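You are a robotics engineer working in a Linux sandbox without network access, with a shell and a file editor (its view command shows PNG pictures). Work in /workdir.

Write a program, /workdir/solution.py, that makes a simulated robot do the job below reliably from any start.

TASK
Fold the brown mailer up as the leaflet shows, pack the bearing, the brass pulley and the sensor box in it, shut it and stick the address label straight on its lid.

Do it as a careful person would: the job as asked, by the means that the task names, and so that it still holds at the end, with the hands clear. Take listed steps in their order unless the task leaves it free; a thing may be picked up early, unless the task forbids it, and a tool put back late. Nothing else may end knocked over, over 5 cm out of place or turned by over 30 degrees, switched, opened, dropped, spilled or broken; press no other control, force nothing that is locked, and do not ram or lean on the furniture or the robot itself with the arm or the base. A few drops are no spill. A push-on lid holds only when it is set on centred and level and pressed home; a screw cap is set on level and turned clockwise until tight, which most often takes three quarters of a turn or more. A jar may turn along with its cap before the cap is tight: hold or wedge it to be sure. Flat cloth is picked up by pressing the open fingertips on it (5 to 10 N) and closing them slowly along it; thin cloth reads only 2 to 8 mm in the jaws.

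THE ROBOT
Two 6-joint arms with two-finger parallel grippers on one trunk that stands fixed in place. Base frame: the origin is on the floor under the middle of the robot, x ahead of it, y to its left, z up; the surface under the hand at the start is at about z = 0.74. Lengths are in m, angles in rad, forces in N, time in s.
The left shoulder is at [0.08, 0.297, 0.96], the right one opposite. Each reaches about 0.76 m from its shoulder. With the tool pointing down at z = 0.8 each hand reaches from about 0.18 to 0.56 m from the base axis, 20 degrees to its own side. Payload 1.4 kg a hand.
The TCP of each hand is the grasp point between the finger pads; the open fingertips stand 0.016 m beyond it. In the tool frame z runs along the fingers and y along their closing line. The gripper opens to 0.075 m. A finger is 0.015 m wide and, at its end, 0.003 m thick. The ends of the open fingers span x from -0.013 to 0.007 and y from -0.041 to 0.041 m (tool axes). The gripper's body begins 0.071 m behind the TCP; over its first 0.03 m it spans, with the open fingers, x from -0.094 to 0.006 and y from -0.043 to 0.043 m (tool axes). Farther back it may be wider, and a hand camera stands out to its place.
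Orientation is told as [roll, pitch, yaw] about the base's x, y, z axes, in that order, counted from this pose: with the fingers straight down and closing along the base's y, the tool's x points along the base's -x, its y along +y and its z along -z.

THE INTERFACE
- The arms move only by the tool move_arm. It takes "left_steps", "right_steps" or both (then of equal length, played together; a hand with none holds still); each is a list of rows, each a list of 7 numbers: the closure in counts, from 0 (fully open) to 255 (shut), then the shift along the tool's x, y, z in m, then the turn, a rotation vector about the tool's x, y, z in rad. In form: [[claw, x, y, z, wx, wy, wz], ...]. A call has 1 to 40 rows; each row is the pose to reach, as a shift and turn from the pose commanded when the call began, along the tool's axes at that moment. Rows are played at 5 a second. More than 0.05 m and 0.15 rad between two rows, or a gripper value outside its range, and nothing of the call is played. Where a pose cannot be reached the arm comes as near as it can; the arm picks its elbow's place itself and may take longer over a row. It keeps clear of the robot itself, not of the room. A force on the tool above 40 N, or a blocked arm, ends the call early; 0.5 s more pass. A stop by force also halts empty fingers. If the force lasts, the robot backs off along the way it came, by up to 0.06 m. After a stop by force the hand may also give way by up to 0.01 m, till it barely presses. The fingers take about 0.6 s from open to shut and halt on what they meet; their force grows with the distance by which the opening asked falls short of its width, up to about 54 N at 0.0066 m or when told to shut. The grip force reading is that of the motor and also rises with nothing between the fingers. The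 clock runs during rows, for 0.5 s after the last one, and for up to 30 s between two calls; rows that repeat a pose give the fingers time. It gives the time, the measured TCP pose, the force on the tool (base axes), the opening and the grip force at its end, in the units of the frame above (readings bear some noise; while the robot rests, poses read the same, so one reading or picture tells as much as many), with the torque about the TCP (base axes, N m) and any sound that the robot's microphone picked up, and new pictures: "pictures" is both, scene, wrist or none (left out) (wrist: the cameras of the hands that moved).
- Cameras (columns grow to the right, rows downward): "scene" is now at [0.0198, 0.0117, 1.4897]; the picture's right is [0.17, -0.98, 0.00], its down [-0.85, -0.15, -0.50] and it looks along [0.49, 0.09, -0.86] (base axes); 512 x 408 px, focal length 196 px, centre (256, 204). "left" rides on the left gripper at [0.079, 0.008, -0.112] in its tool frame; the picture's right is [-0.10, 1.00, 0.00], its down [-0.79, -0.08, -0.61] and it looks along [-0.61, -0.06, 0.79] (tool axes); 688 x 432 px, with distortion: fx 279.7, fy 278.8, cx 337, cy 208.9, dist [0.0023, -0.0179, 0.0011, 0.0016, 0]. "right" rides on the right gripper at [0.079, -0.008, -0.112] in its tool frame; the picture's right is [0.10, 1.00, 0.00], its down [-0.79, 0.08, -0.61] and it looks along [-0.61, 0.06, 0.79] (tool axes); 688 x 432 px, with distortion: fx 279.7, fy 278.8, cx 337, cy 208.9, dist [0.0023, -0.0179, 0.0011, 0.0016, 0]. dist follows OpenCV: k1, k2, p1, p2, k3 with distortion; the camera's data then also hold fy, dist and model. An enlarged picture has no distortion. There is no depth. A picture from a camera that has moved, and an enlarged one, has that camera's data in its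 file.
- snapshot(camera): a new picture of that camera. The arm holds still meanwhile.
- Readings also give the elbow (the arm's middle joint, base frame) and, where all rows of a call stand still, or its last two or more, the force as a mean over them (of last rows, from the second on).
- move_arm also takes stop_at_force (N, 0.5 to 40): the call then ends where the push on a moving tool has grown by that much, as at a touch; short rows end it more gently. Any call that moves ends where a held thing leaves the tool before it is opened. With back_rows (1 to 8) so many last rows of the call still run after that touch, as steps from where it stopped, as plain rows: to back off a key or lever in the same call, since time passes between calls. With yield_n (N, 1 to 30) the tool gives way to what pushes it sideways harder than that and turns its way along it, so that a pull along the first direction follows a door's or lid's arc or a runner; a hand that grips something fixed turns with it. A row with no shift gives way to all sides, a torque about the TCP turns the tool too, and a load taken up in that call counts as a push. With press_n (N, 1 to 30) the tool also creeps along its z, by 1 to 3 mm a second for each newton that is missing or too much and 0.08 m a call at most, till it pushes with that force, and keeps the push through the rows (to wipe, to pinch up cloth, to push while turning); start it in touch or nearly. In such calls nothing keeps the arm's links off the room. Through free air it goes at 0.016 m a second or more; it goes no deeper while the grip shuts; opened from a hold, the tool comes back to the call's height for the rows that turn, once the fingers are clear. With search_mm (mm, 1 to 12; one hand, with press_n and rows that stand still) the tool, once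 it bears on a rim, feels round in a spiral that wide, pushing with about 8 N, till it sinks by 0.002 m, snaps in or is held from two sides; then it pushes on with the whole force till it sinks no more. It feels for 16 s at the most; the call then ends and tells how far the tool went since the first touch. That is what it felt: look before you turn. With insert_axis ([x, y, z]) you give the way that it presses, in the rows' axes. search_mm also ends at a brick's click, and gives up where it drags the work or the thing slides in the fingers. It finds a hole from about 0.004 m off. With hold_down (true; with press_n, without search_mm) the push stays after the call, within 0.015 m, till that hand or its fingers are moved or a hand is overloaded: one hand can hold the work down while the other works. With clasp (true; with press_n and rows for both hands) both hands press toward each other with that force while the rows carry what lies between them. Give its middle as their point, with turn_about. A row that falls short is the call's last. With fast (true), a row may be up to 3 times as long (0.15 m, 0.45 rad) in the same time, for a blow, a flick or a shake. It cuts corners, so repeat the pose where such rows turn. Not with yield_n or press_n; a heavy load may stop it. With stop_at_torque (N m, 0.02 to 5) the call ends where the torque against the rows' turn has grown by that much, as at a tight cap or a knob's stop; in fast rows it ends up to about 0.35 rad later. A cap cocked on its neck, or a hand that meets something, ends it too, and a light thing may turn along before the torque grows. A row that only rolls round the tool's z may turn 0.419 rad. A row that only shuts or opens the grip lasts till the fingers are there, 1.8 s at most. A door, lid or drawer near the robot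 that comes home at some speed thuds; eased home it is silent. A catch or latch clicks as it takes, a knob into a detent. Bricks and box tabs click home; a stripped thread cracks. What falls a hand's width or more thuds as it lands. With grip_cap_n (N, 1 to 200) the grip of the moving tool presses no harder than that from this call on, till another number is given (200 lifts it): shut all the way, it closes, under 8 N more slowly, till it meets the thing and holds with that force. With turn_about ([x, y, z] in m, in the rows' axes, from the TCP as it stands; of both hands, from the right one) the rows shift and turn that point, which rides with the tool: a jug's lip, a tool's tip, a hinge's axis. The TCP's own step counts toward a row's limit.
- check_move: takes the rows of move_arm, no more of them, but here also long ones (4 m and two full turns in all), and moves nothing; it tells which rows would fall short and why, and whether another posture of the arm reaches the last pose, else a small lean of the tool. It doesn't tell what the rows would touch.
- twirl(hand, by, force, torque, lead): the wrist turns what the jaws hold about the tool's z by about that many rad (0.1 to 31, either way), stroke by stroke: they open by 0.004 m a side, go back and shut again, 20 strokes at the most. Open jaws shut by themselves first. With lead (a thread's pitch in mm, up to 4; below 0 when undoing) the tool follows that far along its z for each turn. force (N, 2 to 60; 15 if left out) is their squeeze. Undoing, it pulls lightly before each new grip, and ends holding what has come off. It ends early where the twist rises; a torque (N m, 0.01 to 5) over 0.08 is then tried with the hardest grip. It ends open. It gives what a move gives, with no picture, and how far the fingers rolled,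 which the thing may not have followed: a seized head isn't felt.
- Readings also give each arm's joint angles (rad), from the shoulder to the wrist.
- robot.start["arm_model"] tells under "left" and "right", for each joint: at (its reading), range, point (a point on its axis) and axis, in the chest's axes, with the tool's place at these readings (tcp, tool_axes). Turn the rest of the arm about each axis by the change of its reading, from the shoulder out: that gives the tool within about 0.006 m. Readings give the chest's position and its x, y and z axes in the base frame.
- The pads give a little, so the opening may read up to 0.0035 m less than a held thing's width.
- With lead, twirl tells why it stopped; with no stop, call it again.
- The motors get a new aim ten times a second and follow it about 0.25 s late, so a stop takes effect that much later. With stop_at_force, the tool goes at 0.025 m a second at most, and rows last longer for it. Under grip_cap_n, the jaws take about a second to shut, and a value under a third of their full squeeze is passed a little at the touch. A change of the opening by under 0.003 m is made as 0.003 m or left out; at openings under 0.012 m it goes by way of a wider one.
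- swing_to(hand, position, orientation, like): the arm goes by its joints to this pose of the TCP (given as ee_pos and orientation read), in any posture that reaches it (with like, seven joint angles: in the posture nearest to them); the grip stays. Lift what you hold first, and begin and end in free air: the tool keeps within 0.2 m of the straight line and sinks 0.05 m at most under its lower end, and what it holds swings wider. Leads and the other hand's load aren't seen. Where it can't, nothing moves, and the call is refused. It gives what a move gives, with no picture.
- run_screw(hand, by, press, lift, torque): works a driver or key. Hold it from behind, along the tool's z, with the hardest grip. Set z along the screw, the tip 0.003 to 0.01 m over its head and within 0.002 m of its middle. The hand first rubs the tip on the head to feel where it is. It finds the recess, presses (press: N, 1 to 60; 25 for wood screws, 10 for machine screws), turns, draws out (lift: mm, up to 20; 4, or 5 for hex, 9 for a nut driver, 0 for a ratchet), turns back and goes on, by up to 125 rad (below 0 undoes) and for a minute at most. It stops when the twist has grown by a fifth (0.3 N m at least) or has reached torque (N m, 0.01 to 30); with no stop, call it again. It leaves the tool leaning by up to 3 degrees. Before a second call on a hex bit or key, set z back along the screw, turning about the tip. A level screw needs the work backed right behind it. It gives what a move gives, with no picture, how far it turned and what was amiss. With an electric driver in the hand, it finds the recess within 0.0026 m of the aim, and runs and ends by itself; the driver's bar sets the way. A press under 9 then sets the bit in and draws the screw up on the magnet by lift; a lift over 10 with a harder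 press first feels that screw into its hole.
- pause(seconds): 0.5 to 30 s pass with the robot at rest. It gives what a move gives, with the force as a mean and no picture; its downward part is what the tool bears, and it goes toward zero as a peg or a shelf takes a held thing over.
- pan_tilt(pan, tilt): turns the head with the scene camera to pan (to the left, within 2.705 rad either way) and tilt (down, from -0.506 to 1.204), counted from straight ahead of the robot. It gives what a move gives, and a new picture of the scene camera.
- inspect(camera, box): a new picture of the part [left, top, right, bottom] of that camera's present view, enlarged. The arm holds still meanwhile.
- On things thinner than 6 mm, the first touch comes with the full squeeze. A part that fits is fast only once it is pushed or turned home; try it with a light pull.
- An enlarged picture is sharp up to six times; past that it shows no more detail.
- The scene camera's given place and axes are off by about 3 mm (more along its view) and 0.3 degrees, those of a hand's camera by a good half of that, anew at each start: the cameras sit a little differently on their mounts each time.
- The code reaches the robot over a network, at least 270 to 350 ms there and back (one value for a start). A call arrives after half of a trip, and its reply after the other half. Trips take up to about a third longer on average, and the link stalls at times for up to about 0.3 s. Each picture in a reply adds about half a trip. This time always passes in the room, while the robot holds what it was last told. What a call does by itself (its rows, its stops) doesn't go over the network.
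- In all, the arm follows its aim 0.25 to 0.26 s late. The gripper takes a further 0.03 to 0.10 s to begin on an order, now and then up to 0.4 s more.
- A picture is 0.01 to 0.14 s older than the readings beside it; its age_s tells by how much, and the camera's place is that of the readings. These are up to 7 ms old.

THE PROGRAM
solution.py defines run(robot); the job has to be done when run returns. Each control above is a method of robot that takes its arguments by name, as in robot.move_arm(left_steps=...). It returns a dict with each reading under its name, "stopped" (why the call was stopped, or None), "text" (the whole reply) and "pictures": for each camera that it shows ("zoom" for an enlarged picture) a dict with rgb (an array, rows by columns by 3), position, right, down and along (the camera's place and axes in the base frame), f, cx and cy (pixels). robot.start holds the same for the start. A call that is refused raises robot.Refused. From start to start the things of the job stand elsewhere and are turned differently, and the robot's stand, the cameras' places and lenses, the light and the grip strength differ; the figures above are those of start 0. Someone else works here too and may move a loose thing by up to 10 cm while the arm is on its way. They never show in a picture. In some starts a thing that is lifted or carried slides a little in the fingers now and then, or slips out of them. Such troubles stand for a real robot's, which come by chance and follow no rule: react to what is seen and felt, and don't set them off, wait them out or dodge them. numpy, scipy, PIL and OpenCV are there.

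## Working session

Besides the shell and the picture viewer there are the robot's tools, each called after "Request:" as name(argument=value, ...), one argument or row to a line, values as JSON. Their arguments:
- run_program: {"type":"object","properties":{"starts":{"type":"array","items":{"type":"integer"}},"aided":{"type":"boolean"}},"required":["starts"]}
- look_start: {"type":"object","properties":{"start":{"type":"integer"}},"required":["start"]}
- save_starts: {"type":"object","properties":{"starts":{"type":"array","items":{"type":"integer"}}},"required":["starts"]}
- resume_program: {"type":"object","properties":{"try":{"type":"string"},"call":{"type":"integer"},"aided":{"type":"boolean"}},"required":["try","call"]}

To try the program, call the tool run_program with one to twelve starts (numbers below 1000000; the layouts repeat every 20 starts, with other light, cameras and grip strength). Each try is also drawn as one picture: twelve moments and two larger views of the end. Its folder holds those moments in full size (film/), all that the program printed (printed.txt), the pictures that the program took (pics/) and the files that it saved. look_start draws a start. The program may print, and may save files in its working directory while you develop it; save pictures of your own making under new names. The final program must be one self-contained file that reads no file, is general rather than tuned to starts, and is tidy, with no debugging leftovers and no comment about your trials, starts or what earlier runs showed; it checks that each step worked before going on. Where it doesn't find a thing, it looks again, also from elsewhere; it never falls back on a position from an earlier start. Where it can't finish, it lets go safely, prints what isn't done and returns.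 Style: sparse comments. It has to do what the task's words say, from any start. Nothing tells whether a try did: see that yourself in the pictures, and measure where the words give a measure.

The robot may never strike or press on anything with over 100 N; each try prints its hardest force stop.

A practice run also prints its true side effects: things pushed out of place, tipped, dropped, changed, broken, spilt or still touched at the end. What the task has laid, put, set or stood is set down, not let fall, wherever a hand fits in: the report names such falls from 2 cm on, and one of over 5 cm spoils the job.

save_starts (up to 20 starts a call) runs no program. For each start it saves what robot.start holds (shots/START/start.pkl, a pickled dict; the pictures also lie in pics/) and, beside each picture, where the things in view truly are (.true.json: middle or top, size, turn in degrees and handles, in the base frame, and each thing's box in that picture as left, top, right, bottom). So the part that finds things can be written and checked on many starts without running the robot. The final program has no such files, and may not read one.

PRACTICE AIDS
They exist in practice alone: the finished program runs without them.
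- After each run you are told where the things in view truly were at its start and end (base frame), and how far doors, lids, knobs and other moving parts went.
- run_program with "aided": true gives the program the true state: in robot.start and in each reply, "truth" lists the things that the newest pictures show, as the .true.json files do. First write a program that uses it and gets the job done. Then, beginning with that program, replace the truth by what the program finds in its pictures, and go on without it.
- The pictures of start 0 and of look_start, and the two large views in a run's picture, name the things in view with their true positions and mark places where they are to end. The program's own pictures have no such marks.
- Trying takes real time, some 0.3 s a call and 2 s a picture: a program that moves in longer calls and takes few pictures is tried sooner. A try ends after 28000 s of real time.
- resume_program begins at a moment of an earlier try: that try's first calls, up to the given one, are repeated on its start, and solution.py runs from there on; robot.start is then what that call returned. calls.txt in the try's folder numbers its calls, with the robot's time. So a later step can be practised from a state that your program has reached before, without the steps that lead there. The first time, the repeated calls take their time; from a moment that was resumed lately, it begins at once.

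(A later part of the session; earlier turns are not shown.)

```bash
cd /workdir && ls && wc -l src/* && cat src/c_fold.py
```

```text
__pycache__
dev
lg
mk
pics
runs
shots
solution.py
src
start0
wz
  258 src/a_core.py
  166 src/b_see.py
  299 src/c_fold.py
   96 src/e1.py
   86 src/e2.py
  102 src/e3.py
   88 src/e4.py
   53 src/e5.py
   26 src/e6.py
   27 src/e7.py
  148 src/x_dbg.py
 1349 total


# ---------------------------------------------------------------- folding

def polar(angle):
    return np.array([np.cos(angle * DEG), np.sin(angle * DEG)])


def span(a, b, step):
    return np.linspace(a, b, int(np.ceil(abs(b - a) / step)) + 1)


def blend(t, keys):
    return np.array([np.interp(t, list(keys), column) for column in zip(*keys.values())])


class Folder:
    """Folds the mailer. Places are in mm: toward the hand's own side, toward the lid, and up."""

    def __init__(self, arms, box):
        self.arms, self.box = arms, box
        self.rise = {h: 0.0 for h in HANDS}

    def axes(self, h):
        return self.box.R * [-SIDE[h], 1, 1]

    def place(self, h, at, R, gap, push, finger):
        """The aim that puts the middle of the fingertips, or the tip toward `finger`, at this place."""
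        M = self.axes(h)
        lever = np.zeros(3) if finger is None else R[:, 1] * np.sign(R[:, 1] @ M @ finger) * gap * MM / 2
        p = self.box.centre + M @ at * MM + Z * self.rise[h]
        return Aim(p - lever, R, gap * MM, M @ push, np.cross(lever, M @ push))

    def aim(self, h, at, pose, gap=0, push=(0, 0, 0), finger=None):
        """pose: the camera's turn from the front to the hand's own side, then the leans to that side and the front."""
        yaw, out, front = np.array(pose) * DEG
        lean = self.axes(h) @ [np.tan(out), 1e-9 - np.tan(front), 0]
        R = tool(self.box.yaw + np.pi / 2 - SIDE[h] * yaw, lean, np.arctan(np.linalg.norm(lean)))
        corner = max(4 * R[2, 0], -6 * R[2, 0]) + 2.5 * abs(R[2, 1])
        return self.place(h, at + corner * Z, R, gap, push, finger)

    def slanted(self, h, at, up, edge, push=(0, 0, 0), gap=0, finger=None):
        """Fingers that slant along `up`, their pads along `edge` and the camera away from it."""
        M, up = self.axes(h), unit(up)
        x = M @ unit((up @ edge) * up - edge)
        return self.place(h, at, np.column_stack([x, np.cross(x, M @ up), -M @ up]), gap, push, finger)

    def touched(self, h, sunk=3):
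        """Takes the height at which the fingertip bears as the true one."""
        a = self.arms.aim[h]
        self.rise[h] += np.clip(self.arms.pose(h)[0][2] - a.p[2] - sunk * MM - 0.1 * MM * a.push[2], -8 * MM, 8 * MM)

    def hold(self, h, u, v, pose, force=18):
        a = self.aim(h, (u, v, 2.6), pose)
        return [a.but(Z * z * MM) for z in (70, 22, 11, 7, 3.5, 0)] + [a.but(push=-Z * f) for f in (1, 2, 4, force)]

    def land(self, h, at, pose, gap=0, finger=None):
        a = self.aim(h, (*at, 0), pose, gap, finger=finger)
        return ([a.but(Z * z * MM) for z in (70, 22, 11, 7, 3.5, 0, -3)]
                + [self.aim(h, (*at, -3), pose, gap, (0, 0, -f), finger) for f in (1, 2, 4)])

    def clear(self, h, by=0.07):
        a = self.arms.aim[h].but(push=0 * Z, twist=0 * Z)
        return [a, a.but(Z * by)]

    def pry(self, h, hinge, length, pose, thrust, lift, angle):
        """Presses a pad on the edge of a flat panel and turns the panel up by friction."""
        A = self.arms
        hinge = np.array([*hinge, 0.0])

        def at(t, out=0.0, push=(0, 0), spin=(0, 0)):
            c, s = polar(t)
            radial, across = s * Z + c * X, c * Z - s * X
            f = -push[0] * X - push[1] * Z - spin[0] * radial + spin[1] * across
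            return self.aim(h, hinge + (length + out) * radial, pose, 70, f, X)

        def turning(angles):
            return [at(t, spin=(thrust * (1 - t / 300), lift * min(1, 0.15 + t / 12))) for t in angles]

        first = 390 / length
        for attempt in range(5):
            if attempt:
                A.go({h: [at(12), at(12, 11)] + self.land(h, (hinge + (length + 11) * X)[:2], pose, 70, X)[2:]})
            self.touched(h)
            way = [at(0, s, (f, 5)) for s, f in ((10, 1), (10, 2), (8, 3), (4, 3.5), (0, 3.5), (0, 4.5))]
            way += [at(0, 0, (f, 5)) for f in span(5.5, max(5.5, thrust), 2)]
            way += [at(0, 0, (thrust, down)) for down in (3, 1, 0)]
            A.go({h: way + turning(first * np.array([0.12, 0.37, 0.62, 1]))})
            self.note('edge', h, OTHER[h])
            if (at(0).p - A.pose(h)[0]) @ self.axes(h) @ X < 0.022:
                break
        return turning(span(1.6 * first, angle, 0.9 * first)), [at(angle - 8, spin=(thrust / 3, lift / 3)), at(angle - 15, 2), at(angle - 15, 14)]

    def pinch(self, h, grip, wide, force):
        """Comes from the side to a panel that has been turned up a little, and shuts the jaws on it."""
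        side, under = self.axes(h) @ X, grip.R[:, 1] * SIDE[h]
        way = [grip.but(side * u * MM + Z * z * MM - under * 0.008, gap=wide * MM + 0.016)
               for u, z in ((36, 30), (36, 8), (34, 0), (22, 0), (10, 0))]
        self.arms.go({h: way + [grip.but(gap=wide * MM)] + [grip] * 5}, grip_cap_n=force)

    def on_ear(self, h, wall, push=0.0):
        """The aim for jaws that hold a front ear, with the front wall at this angle."""
        c, s = polar(wall)
        t, n = np.array([0, -c, s]), np.array([0, s, c])
        up = unit([0.64 - 0.12 * s, 0.2, 0.75])
        w = unit(up - (up @ t) * t)
        return self.slanted(h, (85, -51.5, 1.3) + 36 * t + 17 * w, up, -t, push * (n - 0.5 * X))

    def front_wall(self, h):
        """Turns up an ear and lifts the front wall by it."""
        A, o = self.arms, OTHER[h]
        pose = (-5, 7, 4)
        A.go({h: [self.aside(h)] + self.land(h, (144, -72), pose, 70, X), o: self.hold(o, 36, -24, (50, 32, -4), 21)})
        up, off = self.pry(h, (85, -72), 48.3, pose, 6, 3, 48)
        A.go({h: up + up[-1:] + off})
        self.pinch(h, self.on_ear(h, 0), 24, 18)
        self.note('ear pinched', h, o, look=(85, -70))
        way = [self.on_ear(h, t, min(7, t / 3)) for t in span(6, 56, 7)]
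        A.go({h: way + way[-1:]})
        self.note('lifted', h, o, look=(85, -70))
        free = self.on_ear(h, 24).but(gap=0.024)
        A.go({h: [self.on_ear(h, 38, 2), self.on_ear(h, 24), free, free, free.but(-free.R[:, 2] * 0.04)]}, grip_cap_n=200)

    def on_wall(self, h, wall, gap=0, push=(0, 0), depth=24, u=72):
        """The aim for jaws astride the end of the front wall, the outer pad on its top edge."""
        t, n = np.array([0, *polar(180 - wall)]), np.array([0, *polar(90 - wall)])
        hand = np.array([0, *polar(180 - max(wall, 72))])
        slant = np.interp(wall, (40, 76), (32, 41)) * DEG
        p = (u, -51.5, 1.3) + 54 * t - depth * hand - 1.3 * n * (gap > 0)
        return self.slanted(h, np.maximum(p, (0, -200, 6)), np.cos(slant) * hand + np.sin(slant) * X, -X, (0, *push), gap, -Y)

    def front_over(self, h):
        """Gets behind the front wall, pushes it up, then grips it and bends it over."""
        A, o = self.arms, OTHER[h]
        start = self.on_wall(h, 15, 70).but(-self.axes(h) @ Y * 0.012)
        way = [self.aim(h, (115, -85, 80), (45, 28, 8), 70), start.but(Z * 0.055), start.but(Z * 0.015), start]
        way += [self.on_wall(h, 18, 70, (2, 0)), self.on_wall(h, 20, 70, (5, 1))]
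        for t in span(26, 76, 8):
            thrust, across = np.interp(t, (35, 70), (4.5, 0)), np.interp(t, (20, 34, 76), (1.5, 4.5, 5.5))
            push = across * polar(90 - t) - thrust * polar(180 - t)
            way.append(self.on_wall(h, t, np.interp(t, (30, 76), (70, 34)), push, np.interp(t, (35, 76), (20, 24))))
        A.go({h: way + way[-1:]})
        self.note('pushed', h, o, look=(0, -51))
        A.go({h: [self.on_wall(h, 76, 20, (4, 0)), self.on_wall(h, 78, 0, (2, -1))] + [self.on_wall(h, 80, 0, (0, -3))] * 4})
        self.note('gripped', h, o, look=(0, -51))
        A.go({o: self.clear(o, 0.03) + [self.aside(o)]})
        way = [self.on_wall(h, t, 0, (0, -5)).but(twist=-0.3 * self.box.u) for t in span(86, 144, 8)]
        A.go({h: way + way[-1:]})
        self.note('bent', h, look=(0, -51))
        free = self.on_wall(h, 82).but(gap=0.03)
        way = [self.on_wall(h, t, 0, (0, -3)) for t in span(130, 82, 12)]
        A.go({h: way + [free, free, free.but(Z * 0.05)]})
        self.note('released', h, look=(0, -51))

    def on_wing(self, h, wall, push=(0, 0)):
        """The aim for jaws that hold a wing, with the back wall and the lid at this angle."""
        t = np.array([0, *polar(min(wall * 1.04, 137))])
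        up = unit([0.66, -0.28, 0.7])
        p = np.array([77, *((51.5, 1.3) + 53 * polar(wall))]) + 58 * t + 30 * unit(up - (up @ t) * t) - 8 * up
        return self.slanted(h, p, up, t, (0, *push))

    def press_wall(self, h, end, wall, force=0.0, above=0.0):
        """The aim for a fingertip on the outside of the back (end 1) or front (end -1) wall, bent far over."""
        v, z = (51.5, 1.3) + 43 * polar(wall) + 1.3 * polar(wall - 90)
        return self.aim(h, (45, v * end, z + above), (90, 28, -15 * end), 0, (0, 0, -force))

    def back_wall(self, h):
        """Turns up a wing of the lid, and by it bends the back wall over."""
        A, o = self.arms, OTHER[h]
        pose = (-10, 6, 18)
        A.go({h: self.land(h, (133, 166), pose, 70, X), o: self.clear(o, 0.04) + self.hold(o, 55, 150, (35, 24, 24))})
        up, off = self.pry(h, (77, 166), 45, pose, 6.5, 3.5, 55)
        A.go({h: up + up[-1:] + off})
        self.pinch(h, self.on_wing(h, 0), 28, 14)
        self.note('wing pinched', h, o)
        A.go({o: self.clear(o, 0.05) + self.hold(o, 40, 5, (80, 21, 3), 21)})
        way = [self.on_wing(h, t, min(3.5, t / 6) * polar(90 + t)) for t in span(6, 74, 10)]
        A.go({h: way + [self.on_wing(h, t) for t in (62, 50, 38)]})
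        A.go({o: self.clear(o, 0.06) + self.hold(o, 132, -5, (-15, 32, 6), 22)})
        self.note('moved', h, o)
        way = [self.on_wing(h, t, t / 32 * polar(np.interp(t, (0, 105, 136), (90, 195, 265)))).but(-Z * 0.004 * (t < 110))
               for t in span(50, 136, 10)]
        A.go({h: way + way[-1:]})
        self.note('wall 136', h, o, look=(0, 51))
        beside = self.aim(o, (145, 15, 65), (30, 32, -8))
        A.go({o: self.clear(o, 0.02) + [beside, self.press_wall(o, 1, 135, 0, 35), self.press_wall(o, 1, 135, 0, 5)]})
        self.note('beside', h, o, look=(0, 51))
        A.go({h: [self.on_wing(h, t, (0, -2)) for t in (138, 143, 148, 153, 156)],
              o: [self.press_wall(o, 1, t, f) for t, f in ((138, 1), (143, 3), (148, 6), (153, 9), (156, 9))]})
        self.note('pressed', h, o, look=(0, 51))
        A.go({h: [self.on_wing(h, t, (0, -2)) for t in (159, 162, 162)],
              o: [self.press_wall(o, 1, t, f) for t, f in ((159, 11), (162, 13), (162, 13))]})
        self.note('pressed', h, o, look=(0, 51))
        A.go({h: [self.on_wing(h, t, (0, -2)) for t in (165, 168, 168)],
              o: [self.press_wall(o, 1, t, f) for t, f in ((165, 15), (168, 17), (168, 17))]})
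        self.note('pressed', h, o, look=(0, 51))
        A.go({h: [self.on_wing(h, t, (0, -2.5)) for t in (160, 148, 136, 136, 136)],
              o: [self.press_wall(o, 1, 160, 8), self.press_wall(o, 1, 148, 2), self.press_wall(o, 1, 135), self.press_wall(o, 1, 135, 0, 35), beside]})
        A.go({o: [self.aside(o)]})
        way = [self.on_wing(h, t, (0, (90 - t) / 15)) for t in span(126, 90, 12)]
        free = way[-1].but(gap=0.03)
        A.go({h: way + [free, free, free.but(-free.R[:, 2] * 0.05)]}, grip_cap_n=200)
        self.note('released', h, o, look=(0, 51))

    def steady(self, h, box):
        """Grips the front wall, slides the mailer to a new place and presses it down there."""
        def at(wall, gap=0, down=0):
            return self.on_wall(h, wall, gap, (0, -down), 26, 56)
        wide = at(82).but(gap=0.04)
        way = [self.aside(h), wide.but(Z * 0.05), wide] + [at(82)] * 4
        self.box = box
        self.arms.go({h: way + [at(84)] * 2 + [at(86, 0, 4), at(88, 0, 16)]}, step=0.02)

    def aside(self, h):
        return self.aim(h, (165, -20, 110), (30, 15, 8))

    def ear(self, h, end):
        """Sweeps an ear of the back (end 1) or front (end -1) wall round till it nearly meets its wall."""
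        A = self.arms
        poses = ({-30: (10, 52, 24), 30: (10, 52, 34), 68: (15, 52, 38), 85: (45, 47, 38), 100: (75, 46, 32), 115: (90, 44, 26)}
                 if end > 0 else {0: (55, 28, 18), 75: (75, 32, 10), 150: (82, 45, -5)})

        def at(t, r=36, push=0.0):
            u, v = (85, 56 if end > 0 else 53) + r * polar(-t) + 4 * polar(90 - t)
            f = push * polar(-90 - t)
            return self.aim(h, (u, v * end, 19 if end > 0 else 14), blend(t, poses), 0, (f[0], f[1] * end, 0))

        side = self.axes(h) @ X
        start = at(-30, 42)
        A.go({h: [start.but(side * 0.04 + Z * 0.06), start.but(side * 0.03 + Z * 0.01), start]})
        self.note('ear start', h)
        way = [at(t, 38, max(0, t / 110, (t - 110) / 16)) for t in span(-10, 156, 15)]
        A.go({h: way + way[-1:]})
        self.note('ear over', h, look=(85, 0))
        way = [at(t) for t in span(135, 75, 20)]
        A.go({h: way + [way[-1].but(side * 0.03 + Z * 0.05)]})
        self.note('ear free', h, look=(85, 0))

    def upright(self, h):
        """Pulls the back wall upright by its ear."""
        def at(wall, gap=0, push=0, u=85):
            v, z = (51.5, 1.3) + 30 * polar(wall) + 25 * polar(wall + 90)
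            return self.aim(h, (u, v, z - 3), (0, 0, wall - 47), gap, (0, -push / 4, -push)).but(twist=self.box.u * push / 35)
        A = self.arms
        wide = at(72, 50, u=88)
        A.go({h: [wide.but(Z * 0.06 - self.box.v * 0.02), wide.but(Z * 0.02), wide, at(72, 20)] + [at(72)] * 4}, grip_cap_n=200)
        A.go({h: [at(77, 0, 3), at(83, 0, 6), at(89, 0, 9)] + [at(94, 0, 11)] * 3})
        self.note('ear down', h, look=(85, 0))
        free = at(90, 30)
        A.go({h: [at(90, 0, 3), at(90)] + [free] * 3 + [free.but(Z * 0.05 - self.box.v * 0.03)]})
        self.note('let go', h, look=(85, 0))

    def let_go(self, h, gap=0.03, by=0.07):
        a = self.arms.aim[h].but(push=0 * Z, twist=0 * Z)
        self.arms.go({h: [a] + [a.but(gap=gap)] * 3 + [a.but(-a.R[:, 2] * by, gap=gap), self.aside(h)]}, grip_cap_n=200)

    def side_top(self, h):
        """Turns up the inner wall of a side and bends it well over."""
        A, v, pose = self.arms, -30, (-6, 6, 20)
        A.go({h: self.land(h, (212, v), pose, 70, X)})
        way = self.pry(h, (125, v), 75.5, pose, 4, 2, 30)[0]
        way += [self.aim(h, (u, v, z), pose, 70, (-f, 0, 0), X) for u, z, f in ((170, 42, 2), (150, 44, 1.5), (128, 44, 1.5), (112, 41, 1))]
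        way += [self.aim(h, (105, v, 34), pose, 70, (-0.5, 0, -1), X)] * 2
        A.go({h: way})
        self.note('top bent', h, look=(120, 0))
        A.go({h: [self.aim(h, (u, v, z), pose, 70, finger=X) for u, z in ((118, 52), (140, 70), (165, 85))]})
        self.note('top free', h, look=(120, 0))

    def side_wall(self, h):
        """Shovels the outer wall up, then squeezes the inner wall down over the ears till its tab is in the slot."""
        A, v = self.arms, -20

        def at(u, z, out, gap, push=(0, 0)):
            return self.aim(h, (u, v, z), (0, out, 22), gap, (push[0], 0, push[1]), X)

        way = [at(185, 50, 42, 75)] + self.land(h, (160, v), (0, 42, 22), 75, X)[1:]
        A.go({h: way})
        self.touched(h)
        way = [at(u, 0, 42, 75, (-f, -1.5)) for u, f in ((156, 1), (150, 2), (144, 3), (140, 4), (139, 5))]
        for t in (3, 7, 12, *span(19, 92, 10)):
            thrust, across = np.interp(t, (20, 60), (5, 0.5)), np.interp(t, (0, 25, 90), (0.5, 3, 4))
            u, z = (88.3, 1.3) + np.interp(t, (10, 50), (50, 43)) * polar(t) + 2 * polar(t - 90)
            way.append(at(u, z, 42, 75, across * polar(t + 90) - thrust * polar(t)))
        A.go({h: way + way[-1:]})
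        self.note('side up', h, look=(85, 0))

    def side_down(self, h):
        A, v = self.arms, -20

        def at(u, z, out, gap, push=(0, 0)):
            return self.aim(h, (u, v, z), (0, out, 22), gap, (push[0], 0, push[1]), X)

        way = [at(90, z, out, gap, (-f, -d)) for z, out, gap, f, d in (
            (44, 40, 56, 4, 0), (44, 34, 44, 4, 0), (40, 27, 42, 3.5, 0.5), (35, 20, 40, 3, 1.5), (26, 10, 38, 2, 3), (18, 4, 36, 1, 3))]
        A.go({h: way})
        self.note('side down', h, look=(85, 0))
        last = self.aim(h, (85, v, 13), (0, 0, 22), push=(0, 0, -2))
        A.go({h: [last.but(gap=0.024)] + [last] * 6}, grip_cap_n=200)
        self.note('squeezed', h, look=(85, 0))
```

```bash
cd /workdir && cat src/a_core.py && cat src/x_dbg.py && cat src/e5.py
```

```text
import re

import cv2
import numpy as np
from scipy.optimize import least_squares
from scipy.spatial.transform import Rotation

X, Y, Z = np.eye(3)
MM = 0.001
DEG = np.pi / 180
TABLE = 0.74
HANDS = ('left', 'right')
SIDE = {'left': 1, 'right': -1}
OTHER = {'left': 'right', 'right': 'left'}


class Failed(Exception):
    pass


# ---------------------------------------------------------------- geometry

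DOWN = np.diag([-1.0, 1.0, -1.0])


def rot(v):
    return Rotation.from_rotvec(v).as_matrix()


def rotvec(R):
    return Rotation.from_matrix(R).as_rotvec()


def unit(v):
    return np.asarray(v, float) / np.linalg.norm(v)


def wrap(a, period=2 * np.pi):
    return (a + period / 2) % period - period / 2


def heading(a):
    return np.array([np.cos(a), np.sin(a), 0.0])


def tool(yaw=0.0, lean=None, by=0.0):
    """Fingers down and turned by yaw, then the hand's body leant toward `lean`."""
    R = rot(Z * yaw) @ DOWN
    return R if lean is None else rot(np.cross(Z, unit(lean)) * by) @ R


# ---------------------------------------------------------------- arm model

TIP = 0.016
OPEN = 0.075
WRIST = np.array([-0.044, 0.0, -0.1663 - TIP])
UPPER, FORE, CRANK, HAND = 0.264, 0.2522, 0.2402, 0.074
LIMITS = np.array([[-2.58, 3.02], [-1.536, 2.059], [0.035, 3.054],
                   [-1.536, 1.536], [-1.536, 1.536], [-2.059, 2.059]])
STIFFNESS = np.array([70.0, 75.0, 65.0, 10.0, 10.0, 10.0])


def shoulder(h):
    return np.array([0.06, 0.3 * SIDE[h], 0.96])


def forward(h, q):
    """Fingertip place, tool axes, and each joint's point and axis."""
    f = heading(-SIDE[h] * q[0])
    n = np.array([-f[1], f[0], 0.0])

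    def link(a):
        return np.sin(a) * f + np.cos(a) * Z

    pitch = q[1] + q[2] + q[3]
    s = shoulder(h) + 0.02 * f
    e = s + UPPER * link(q[1])
    w = e + FORE * link(q[1] + q[2] - CRANK)
    p = w + HAND * link(pitch)
    z = np.cos(q[4]) * link(pitch) + np.sin(q[4]) * n
    a = link(pitch - np.pi / 2)
    x = -np.cos(q[5]) * a - np.sin(q[5]) * np.cross(z, a)
    R = np.column_stack([x, np.cross(z, x), z])
    return p - R @ WRIST, R, np.array([shoulder(h), s, e, w, p, p]), np.array([-SIDE[h] * Z, n, n, n, a, z])


def inverse(h, p, R):
    """Joint angles and their least margin to a limit (negative: out of reach)."""
    w = p + R @ WRIST - shoulder(h)
    az = np.arctan2(w[1], w[0])
    f = heading(az)
    z = R[:, 2]
    pitch = np.arctan2(z @ f, z[2]) % (2 * np.pi)
    e = np.sin(pitch) * Z - np.cos(pitch) * f
    a = w @ f - 0.02 - HAND * np.sin(pitch), w[2] - HAND * np.cos(pitch)
    d = np.hypot(*a)
    bend = np.arccos(np.clip((d * d - UPPER ** 2 - FORE ** 2) / (2 * UPPER * FORE), -1, 1))
    lift = np.arctan2(*a) - np.arctan2(FORE * np.sin(bend), UPPER + FORE * np.cos(bend))
    q = np.array([-SIDE[h] * az, lift, bend + CRANK, pitch - lift - bend - CRANK,
                  np.arcsin(np.clip(z[1] * f[0] - z[0] * f[1], -1, 1)),
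                  np.arctan2(R[:, 1] @ e, -R[:, 0] @ e)])
    return q, min((q - LIMITS[:, 0]).min(), (LIMITS[:, 1] - q).min(), 8 * (UPPER + FORE - d))


class Aim:
    """Where the point between the fingertips is to be, with the opening and the push to exert."""

    def __init__(self, p, R, gap, push=(0, 0, 0), twist=(0, 0, 0)):
        self.p, self.R, self.gap = np.array(p, float), R, gap
        self.push, self.twist = np.array(push, float), np.array(twist, float)

    def but(self, shift=0.0, **new):
        a = Aim(**{**vars(self), **new})
        a.p = a.p + shift
        return a

    def toward(self, b, t):
        def mix(u, v):
            return u + (v - u) * t
        return Aim(mix(self.p, b.p), self.R @ rot(rotvec(self.R.T @ b.R) * t), mix(self.gap, b.gap),
                   mix(self.push, b.push), mix(self.twist, b.twist))


class Arms:
    """Moves the soft arms in true coordinates, allowing for joint errors and joint springs."""

    def __init__(self, robot):
        self.robot = robot
        self.reply = robot.start
        self.offset = {h: np.zeros(6) for h in HANDS}
        self.trim = {h: np.zeros(6) for h in HANDS}
        self.sent, self.aim = {}, {}
        for h in HANDS:
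            self.resync(h, self.gap(h))

    def read(self, h):
        R = Rotation.from_euler('xyz', self.reply[h + '_orientation']).as_matrix() @ DOWN
        return np.array(self.reply[h + '_ee_pos']) + TIP * R[:, 2], R

    def joints(self, h):
        return inverse(h, *self.read(h))[0]

    def pose(self, h):
        return forward(h, self.joints(h) + self.offset[h])[:2]

    def gap(self, h):
        return self.reply[h + '_finger_gap']

    def force(self, h):
        return np.array(self.reply[h + '_ft_force'])

    def resync(self, h, gap):
        self.sent[h] = self.read(h)
        self.aim[h] = Aim(*self.pose(h), gap)
        self.trim[h] = np.zeros(6)

    def command(self, h, a):
        q = inverse(h, a.p, a.R)[0]
        _, _, points, axes = forward(h, q)
        load = np.cross(axes, a.p - points) @ a.push + axes @ a.twist
        q = q - self.offset[h] + self.trim[h] + load / STIFFNESS
        p, R = forward(h, np.clip(q, LIMITS[:, 0] + 0.01, LIMITS[:, 1] - 0.01))[:2]
        return p, R

    def swing(self, h, a):
        self.trim[h] = np.zeros(6)
        p, R = self.command(h, a)
        self.reply = self.robot.swing_to(hand=h, position=(p - TIP * R[:, 2]).tolist(),
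                                         orientation=Rotation.from_matrix(R @ DOWN).as_euler('xyz').tolist())
        self.sent[h], self.aim[h] = (p, R), a.but(gap=self.aim[h].gap)

    def count(self, h, a, b, step, turn):
        was, now = self.command(h, a), self.command(h, b)
        n = max(np.linalg.norm(b.p - a.p) / step, np.linalg.norm(now[0] - was[0]) / 0.04,
                np.linalg.norm(rotvec(was[1].T @ now[1])) / turn, np.linalg.norm(b.push - a.push) / 5)
        return max(1, int(np.ceil(n - 1e-6)))

    def plan(self, ways, step, turn):
        """Rows for each hand; ways with equally many aims keep in step."""
        legs = {h: list(zip([self.aim[h]] + way[:-1], way)) for h, way in ways.items()}
        counts = {h: [self.count(h, a, b, step, turn) for a, b in legs[h]] for h in ways}
        if len(set(map(len, ways.values()))) == 1:
            counts = dict.fromkeys(ways, np.max(list(counts.values()), 0))
        rows = {h: [] for h in ways}
        for h in ways:
            p, R = self.sent[h]
            for (a, b), n in zip(legs[h], counts[h]):
                for k in range(1, n + 1):
                    c = a.toward(b, k / n)
                    q, Q = self.command(h, c)
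                    spin = rotvec(R.T @ Q)
                    far = np.linalg.norm(q - p) + TIP * np.linalg.norm(spin)
                    m = int(max(far / 0.048, np.linalg.norm(spin) / 0.145)) + 1
                    rows[h] += [(c, p + (q - p) * j / m, R @ rot(spin * j / m)) for j in range(1, m + 1)]
                    p, R = q, Q
        return rows

    def play(self, rows, pictures, options):
        """Sends the rows; returns how many of them were played before a stop, or None if there was none."""
        n = max(map(len, rows.values()))
        for r in rows.values():
            r += r[-1:] * (n - len(r))
        for i in range(0, n, 40):
            steps = {}
            for h, r in rows.items():
                p, R = self.sent[h]
                steps[h + '_steps'] = [
                    [int(round(255 * np.clip(1 - a.gap / OPEN, 0, 1)))]
                    + (R.T @ (q - TIP * Q[:, 2] - p) + TIP * Z).tolist() + rotvec(R.T @ Q).tolist()
                    for a, q, Q in r[i:i + 40]]
            self.reply = self.robot.move_arm(pictures=pictures if i + 40 >= n else 'none', **steps, **options)
            stop = self.reply['stopped']
            row = re.search(r'row (\d+)', stop or '')
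            last = min(n, i + (int(row[1]) if row else 40)) - 1
            short = [line for line in self.reply['text'].split('\n') if 'short by' in line]
            for h, r in rows.items():
                self.aim[h], self.sent[h] = r[last][0], r[last][1:]
            for h in HANDS:
                if stop or any(line.startswith(h) for line in short):
                    self.sent[h] = self.read(h)
            if short or stop:  #DBG
                print('!!', (stop or '')[:90], last, 'of', n, [l[:5] + l[56:220] for l in short])  #DBG
            if stop:
                return last
        return None

    def go(self, ways, step=0.035, turn=0.135, pictures='none', resume=2, **options):
        """Plays a list of aims for each hand given; after a stop the pushes are taken up again, a little eased."""
        rows = self.plan(ways, step, turn)
        done = self.play(rows, pictures, options)
        if done is None:
            return True
        hit = [h for h in HANDS if h + ' hand' in self.reply['stopped']]
        was = dict(self.aim)
        for h in HANDS:
            self.resync(h, was[h].gap)
        if not resume:
            return False

        def eased(h, a):
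            return a.but(push=a.push * 0.8) if h in hit and np.linalg.norm(a.push) > 9 else a

        again = {h: [was[h].but(push=was[h].push / 5), eased(h, was[h])] for h in HANDS if h in ways or was[h].push.any()}
        for h in again:
            again[h] += [eased(h, a) for a, _, _ in rows[h][done:]] if h in ways else again[h][-1:] * (max(map(len, rows.values())) - done)
        return self.go(again, step, turn, pictures, resume - 1, **options)

    def settle(self, *hands, within=1.2 * MM, tries=2, **options):
        """Trims away the lag that friction leaves in free air."""
        for _ in range(tries):
            off = [h for h in hands if np.linalg.norm(self.pose(h)[0] - self.aim[h].p) > within]
            if not off:
                return
            for h in off:
                a = self.aim[h]
                lag = inverse(h, a.p, a.R)[0] - self.offset[h] - self.joints(h)
                self.trim[h] = np.clip(self.trim[h] + lag, -0.025, 0.025)
            self.go({h: [self.aim[h]] for h in off}, **options)


import sys, time, pickle
sys.stdout = open('log.txt', 'w', buffering=1)
np.set_printoptions(linewidth=200, suppress=True)
T0 = time.time()
TRUTH = {}


def show(A, h, tag=''):
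    p, R = A.pose(h); a = A.aim[h]
    print('[%.0f/%.0f]' % (A.reply['time_s'], time.time() - T0), tag, h[0], np.round(p * 1000), 'err', np.round((p - a.p) * 1000, 1),
          'rot', np.round(rotvec(R @ a.R.T) / DEG, 1), 'F', np.round(A.force(h)), 'gap %.1f' % (A.gap(h) * 1000))


def angles(r):
    ab = lambda n: ''.join(w[0] for w in n.replace('brown mailer ', '').split()) if n != 'brown mailer lid' else 'lid'
    o = ' '.join('%s=%s' % (ab(t['name']), round(t['now'], 1) if 0.25 < abs(t['now']) < 5 or 'back wall' in t['name'] else round(t['now'])) for t in sorted(r.get('truth', []), key=lambda t: t['name']) if 'now' in t and abs(t['now']) > 1.9)
    for t in r.get('truth', []):
        if t['name'] == 'brown mailer': o += ' | %s yaw %s tilt %s' % (t['centre'], t['yaw'], t['tilt'])
    for key, name, sg in (('bw', 'back ear', 1), ('fw', 'front ear', -1), ('L', 'wing', 1)):
        if key + '=' in o: continue
        for t in r.get('truth', []):
            if name in t['name'] and 'axis' in t and 'F' in TRUTH:
                ax = np.array(t['axis']); ax *= np.sign(ax[2])
                if ax[2] > 0.05: o += ' (%s %.1f)' % (key, np.arctan2(ax[2], sg * ax @ TRUTH['F'].box.v) / DEG); break
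    if 'click' in r['text']: o += ' CLICK'
    return o


def truepose(r):
    m = [t for t in r['truth'] if t['name'] == 'brown mailer'][0]
    a0 = m['yaw'] * DEG
    d = [wrap(np.arctan2(t['axis'][1], t['axis'][0]) - a0, np.pi / 2) for t in r['truth'] if 'axis' in t and abs(t['axis'][2]) < 0.05]
    d = [x for x in d if abs(x) < 0.03]
    return np.array(m['centre'][:2] + [0.74]), a0 + (np.mean(d) if d else 0)


def peek(A, P, half=50, tag=''):
    if 'sp' not in TRUTH: TRUTH['sp'] = A.robot.snapshot(camera='scene')['pictures']['scene']
    p = TRUTH['sp']; d = P - np.array(p['position']); z = d @ p['along']
    c = np.array([p['cx'] + p['f'] * (d @ p['right']) / z, p['cy'] + p['f'] * (d @ p['down']) / z])
    b = half * 408 / 512
    r = A.robot.inspect(camera='scene', box=[int(c[0] - half), int(c[1] - b), int(c[0] + half), int(c[1] + b)])
    print('   ', tag, angles(r))
    return r


PARK = {h: Aim([0.25, 0.5 * SIDE[h], 0.99], DOWN, OPEN) for h in HANDS}


def calibrate(A, box):
    cal = {h: Calibration(h) for h in HANDS}
    mid = box.at(0, 50)
    x = np.clip(mid[0], 0.33, 0.40); y = np.clip(mid[1], -0.08, 0.08)
    poses = [((0, .10, .10), -20), ((0, .13, .07), -70), ((-.03, .11, .12), -45)]
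    for k, (d, yaw) in enumerate(poses):
        A.go({h: [Aim(np.array([x + d[0], y + d[1] * SIDE[h], TABLE + d[2]]), tool(yaw * DEG * SIDE[h], Y * SIDE[h], 0.15 if k != 1 else 0), OPEN)] for h in HANDS}, step=0.045, pictures='wrist')
        for h in HANDS:
            ok = cal[h].add(A, View(A.reply['pictures'][h]), box)
    for h in HANDS:
        print(h, len(cal[h].shots), np.round(cal[h].x[:6] / DEG, 2), np.round(cal[h].x[6:9] * 1000, 1))
        A.aim[h] = Aim(*A.pose(h), OPEN)
    return cal


class Counted:
    def __init__(self, robot):
        self.r, self.n, self.last = robot, 0, robot.start
        self.start, self.Refused = robot.start, robot.Refused

    def __getattr__(self, name):
        def call(**k):
            self.n += 1
            self.last = getattr(self.r, name)(**k)
            return self.last
        return call


def note(F, tag, *hands, look=None):
    A = F.arms; o = '%3d [%.0f] %s:' % (A.robot.n, A.reply['time_s'], tag)
    for h in hands:
        p, R = A.pose(h); a = A.aim[h]; M = F.axes(h)
        o += ' %s %s err %s gap %.0f F %s' % (h[0], np.round(M.T @ (p - F.box.centre) * 1000).astype(int), np.round(M.T @ (p - a.p) * 1000).astype(int), A.gap(h) * 1000, np.round(M.T @ A.force(h)).astype(int))
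        if tag == 'landed': o += ' rise %.1f' % (F.rise[h] * 1000)
    if 'click' in A.reply['text']: o += ' CLICK'
    print(o)
    if look is not None:
        r = peek(A, F.box.centre + F.axes(hands[0]) @ [look[0] * 0.5, look[1] * 0.5, 30] * MM, 42)


class Pk(pickle.Pickler):
    def persistent_id(self, o):
        return o.__name__ if isinstance(o, type) and o.__module__ == Pk.__module__ else None

    def reducer_override(self, o):
        if type(o).__module__ == Pk.__module__ and not isinstance(o, type):
            return type(o).__new__, (type(o),), vars(o)
        return NotImplemented


class Upk(pickle.Unpickler):
    def persistent_load(self, name):
        return globals()[name]


def staged(robot, make, stages):
    try:
        staged_(robot, make, stages)
    except Exception:
        import traceback; print(traceback.format_exc()[-900:])
    try:
        A = TRUTH['F'].arms
        if TRUTH.get('park', False):
            A.go({h: [A.aim[h].but(push=0 * Z, twist=0 * Z), A.aim[h].but(Z * 0.08, push=0 * Z, twist=0 * Z), Aim([0.3, 0.56 * SIDE[h], 1.02], tool(0, -X - Y * SIDE[h], 0.9), 0.03)] for h in HANDS}, step=0.048, turn=0.145)
    except Exception as e:
        print(e)
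    robot.pan_tilt(pan=2.5, tilt=-0.5)


def staged_(robot, make, stages):
    import glob, os
    robot = Counted(robot); key = lambda r: (r['time_s'], tuple(r['left_ee_pos']), tuple(r['right_ee_pos']))
    k0 = 0
    if robot.start['time_s'] > 0:
        flat = lambda k: np.r_[k[0] / 200, k[1], k[2]]
        files = [f for f in sorted(glob.glob('/workdir/runs/*_%s/state_*.pkl' % os.getcwd().split('_')[-1]), reverse=True)
                 if abs(float(f[:-4].split('_')[-1]) - robot.start['time_s']) < 3] or sorted(glob.glob('/workdir/runs/*/state_*.pkl'), reverse=True)[:40]
        d, st = min(((np.linalg.norm(flat(s[0]) - flat(key(robot.start))), s) for s in (Upk(open(f, 'rb')).load() for f in files)), key=lambda x: x[0])
        print('resumed', st[1], 'mismatch %.4f' % d, robot.start['time_s'], st[0][0])
        _, done, robot.n, sa, sf = st
        F = make(robot, False); F.arms.__dict__.update(sa); F.__dict__.update(sf)
        k0 = [n for n, _ in stages].index(done) + 1
    else:
        F = make(robot, True)
    TRUTH['F'] = F
    for name, fn in stages[k0:]:
        fn(F)
        if robot.last is not F.arms.reply: F.arms.reply = robot.pause(seconds=0.5)
        print('== after', name, 'call', robot.n, 'real %d' % (time.time() - T0))
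        plain = lambda o, skip: {k: v for k, v in vars(o).items() if k not in skip}
        save = (key(F.arms.reply), name, robot.n, plain(F.arms, ('robot', 'reply')), plain(F, ('arms', 'robot')))
        with open('state_%s_%.1f.pkl' % (name, F.arms.reply["time_s"]), 'wb') as f: Pk(f).dump(save)


def tipzoom(A, h):
    c = (340, 175)
    A.robot.inspect(camera=h, box=[c[0] - 110, c[1] - 70, c[0] + 110, c[1] + 68])


Folder.note = note


def make(robot, fresh):
    A = Arms(robot)
    return Folder(A, Box(*truepose(robot.start)) if fresh else None)


def cal(F):
    F.arms.robot.pan_tilt(pan=0, tilt=1.1)
    F.cal = calibrate(F.arms, F.box)
    F.w = 'left' if F.box.at(0, 150)[1] > 0 else 'right'
    F.o = OTHER[F.w]


def relook(F):
    r = peek(F.arms, F.box.at(0, 30), 70, 'relook')
    if any(t['name'] == 'brown mailer' for t in r['truth']): F.box = Box(*truepose(r))


def back(F):
    F.arms.go({F.w: [F.aside(F.w)]}); relook(F); F.back_wall(F.w)


def ears1(F):
    F.arms.go({F.w: [F.aside(F.w)], F.o: F.clear(F.o, 0.04) + [F.aside(F.o)]}); relook(F)
    F.steady(F.o, Box((0.405, 0.03), -90 * DEG)); print(F.box.centre); relook(F)
    F.ear(F.w, 1); F.ear(F.w, -1)


def swap(F):
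    A = F.arms
    free = F.on_wall(F.o, 84, 30, (0, 0), 26, 56)
    F.hold_ears(F.w)
    A.go({F.o: [free.but(gap=0), free, free, free.but(Z * 0.05), F.aside(F.o)]}, grip_cap_n=200); relook(F)


def ears2(F):
    F.ear(F.o, 1); F.ear(F.o, -1)


def opened(F):
    h = F.w; a = F.arms.aim[h].but(push=0 * Z)
    F.arms.go({h: [a] + [a.but(gap=0.03)] * 3}, grip_cap_n=200); F.note('open', h, look=(85, 0))


def run(robot):
    staged(robot, make, [('cal', cal), ('lift', lambda F: F.front_wall(F.w)), ('front', lambda F: (relook(F), F.front_over(F.w))), ('back', back), ('ears1', ears1),
    ('again', lambda F: F.ear(F.w, 1)), ('upright', lambda F: F.upright(F.w)), ('top1', lambda F: F.side_top(F.w)), ('side1', lambda F: F.side_wall(F.w)), ('down1', lambda F: F.side_down(F.w)), ('open', opened)])
```

```bash
cd /workdir && ./mk e5 && cat mk lg wz
```

```text
smoke ok: == after open call 118 real 5
#!/bin/bash
cd /workdir; cat src/a_core.py src/b_see.py src/c_fold.py src/x_dbg.py src/$1.py > solution.py; python3 -m py_compile solution.py
python3 dev/fake.py
#!/usr/bin/env python3
import sys,glob,re
for f in sorted(glob.glob('/workdir/runs/%s*/log.txt'%sys.argv[1])):
    print('##',f.split('/')[-2]); print(re.sub(' +',' ',re.sub(r' [a-z]+=-?0(?![.\d])','',open(f).read())),end='')
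#!/usr/bin/env python3
import sys,glob,os
from PIL import Image
kind=sys.argv[2]
fs=[f for f in sorted(glob.glob('/workdir/runs/%s*/pics/*zoom.png'%sys.argv[1])) if kind=='a' or (Image.open(f).width>600)==(kind=='w')]
if len(sys.argv)>5: fs=eval('fs[%s]'%sys.argv[5])
os.system('python3 /workdir/dev/mont.py %s %s %s'%(sys.argv[3],sys.argv[4],' '.join(fs)))
```

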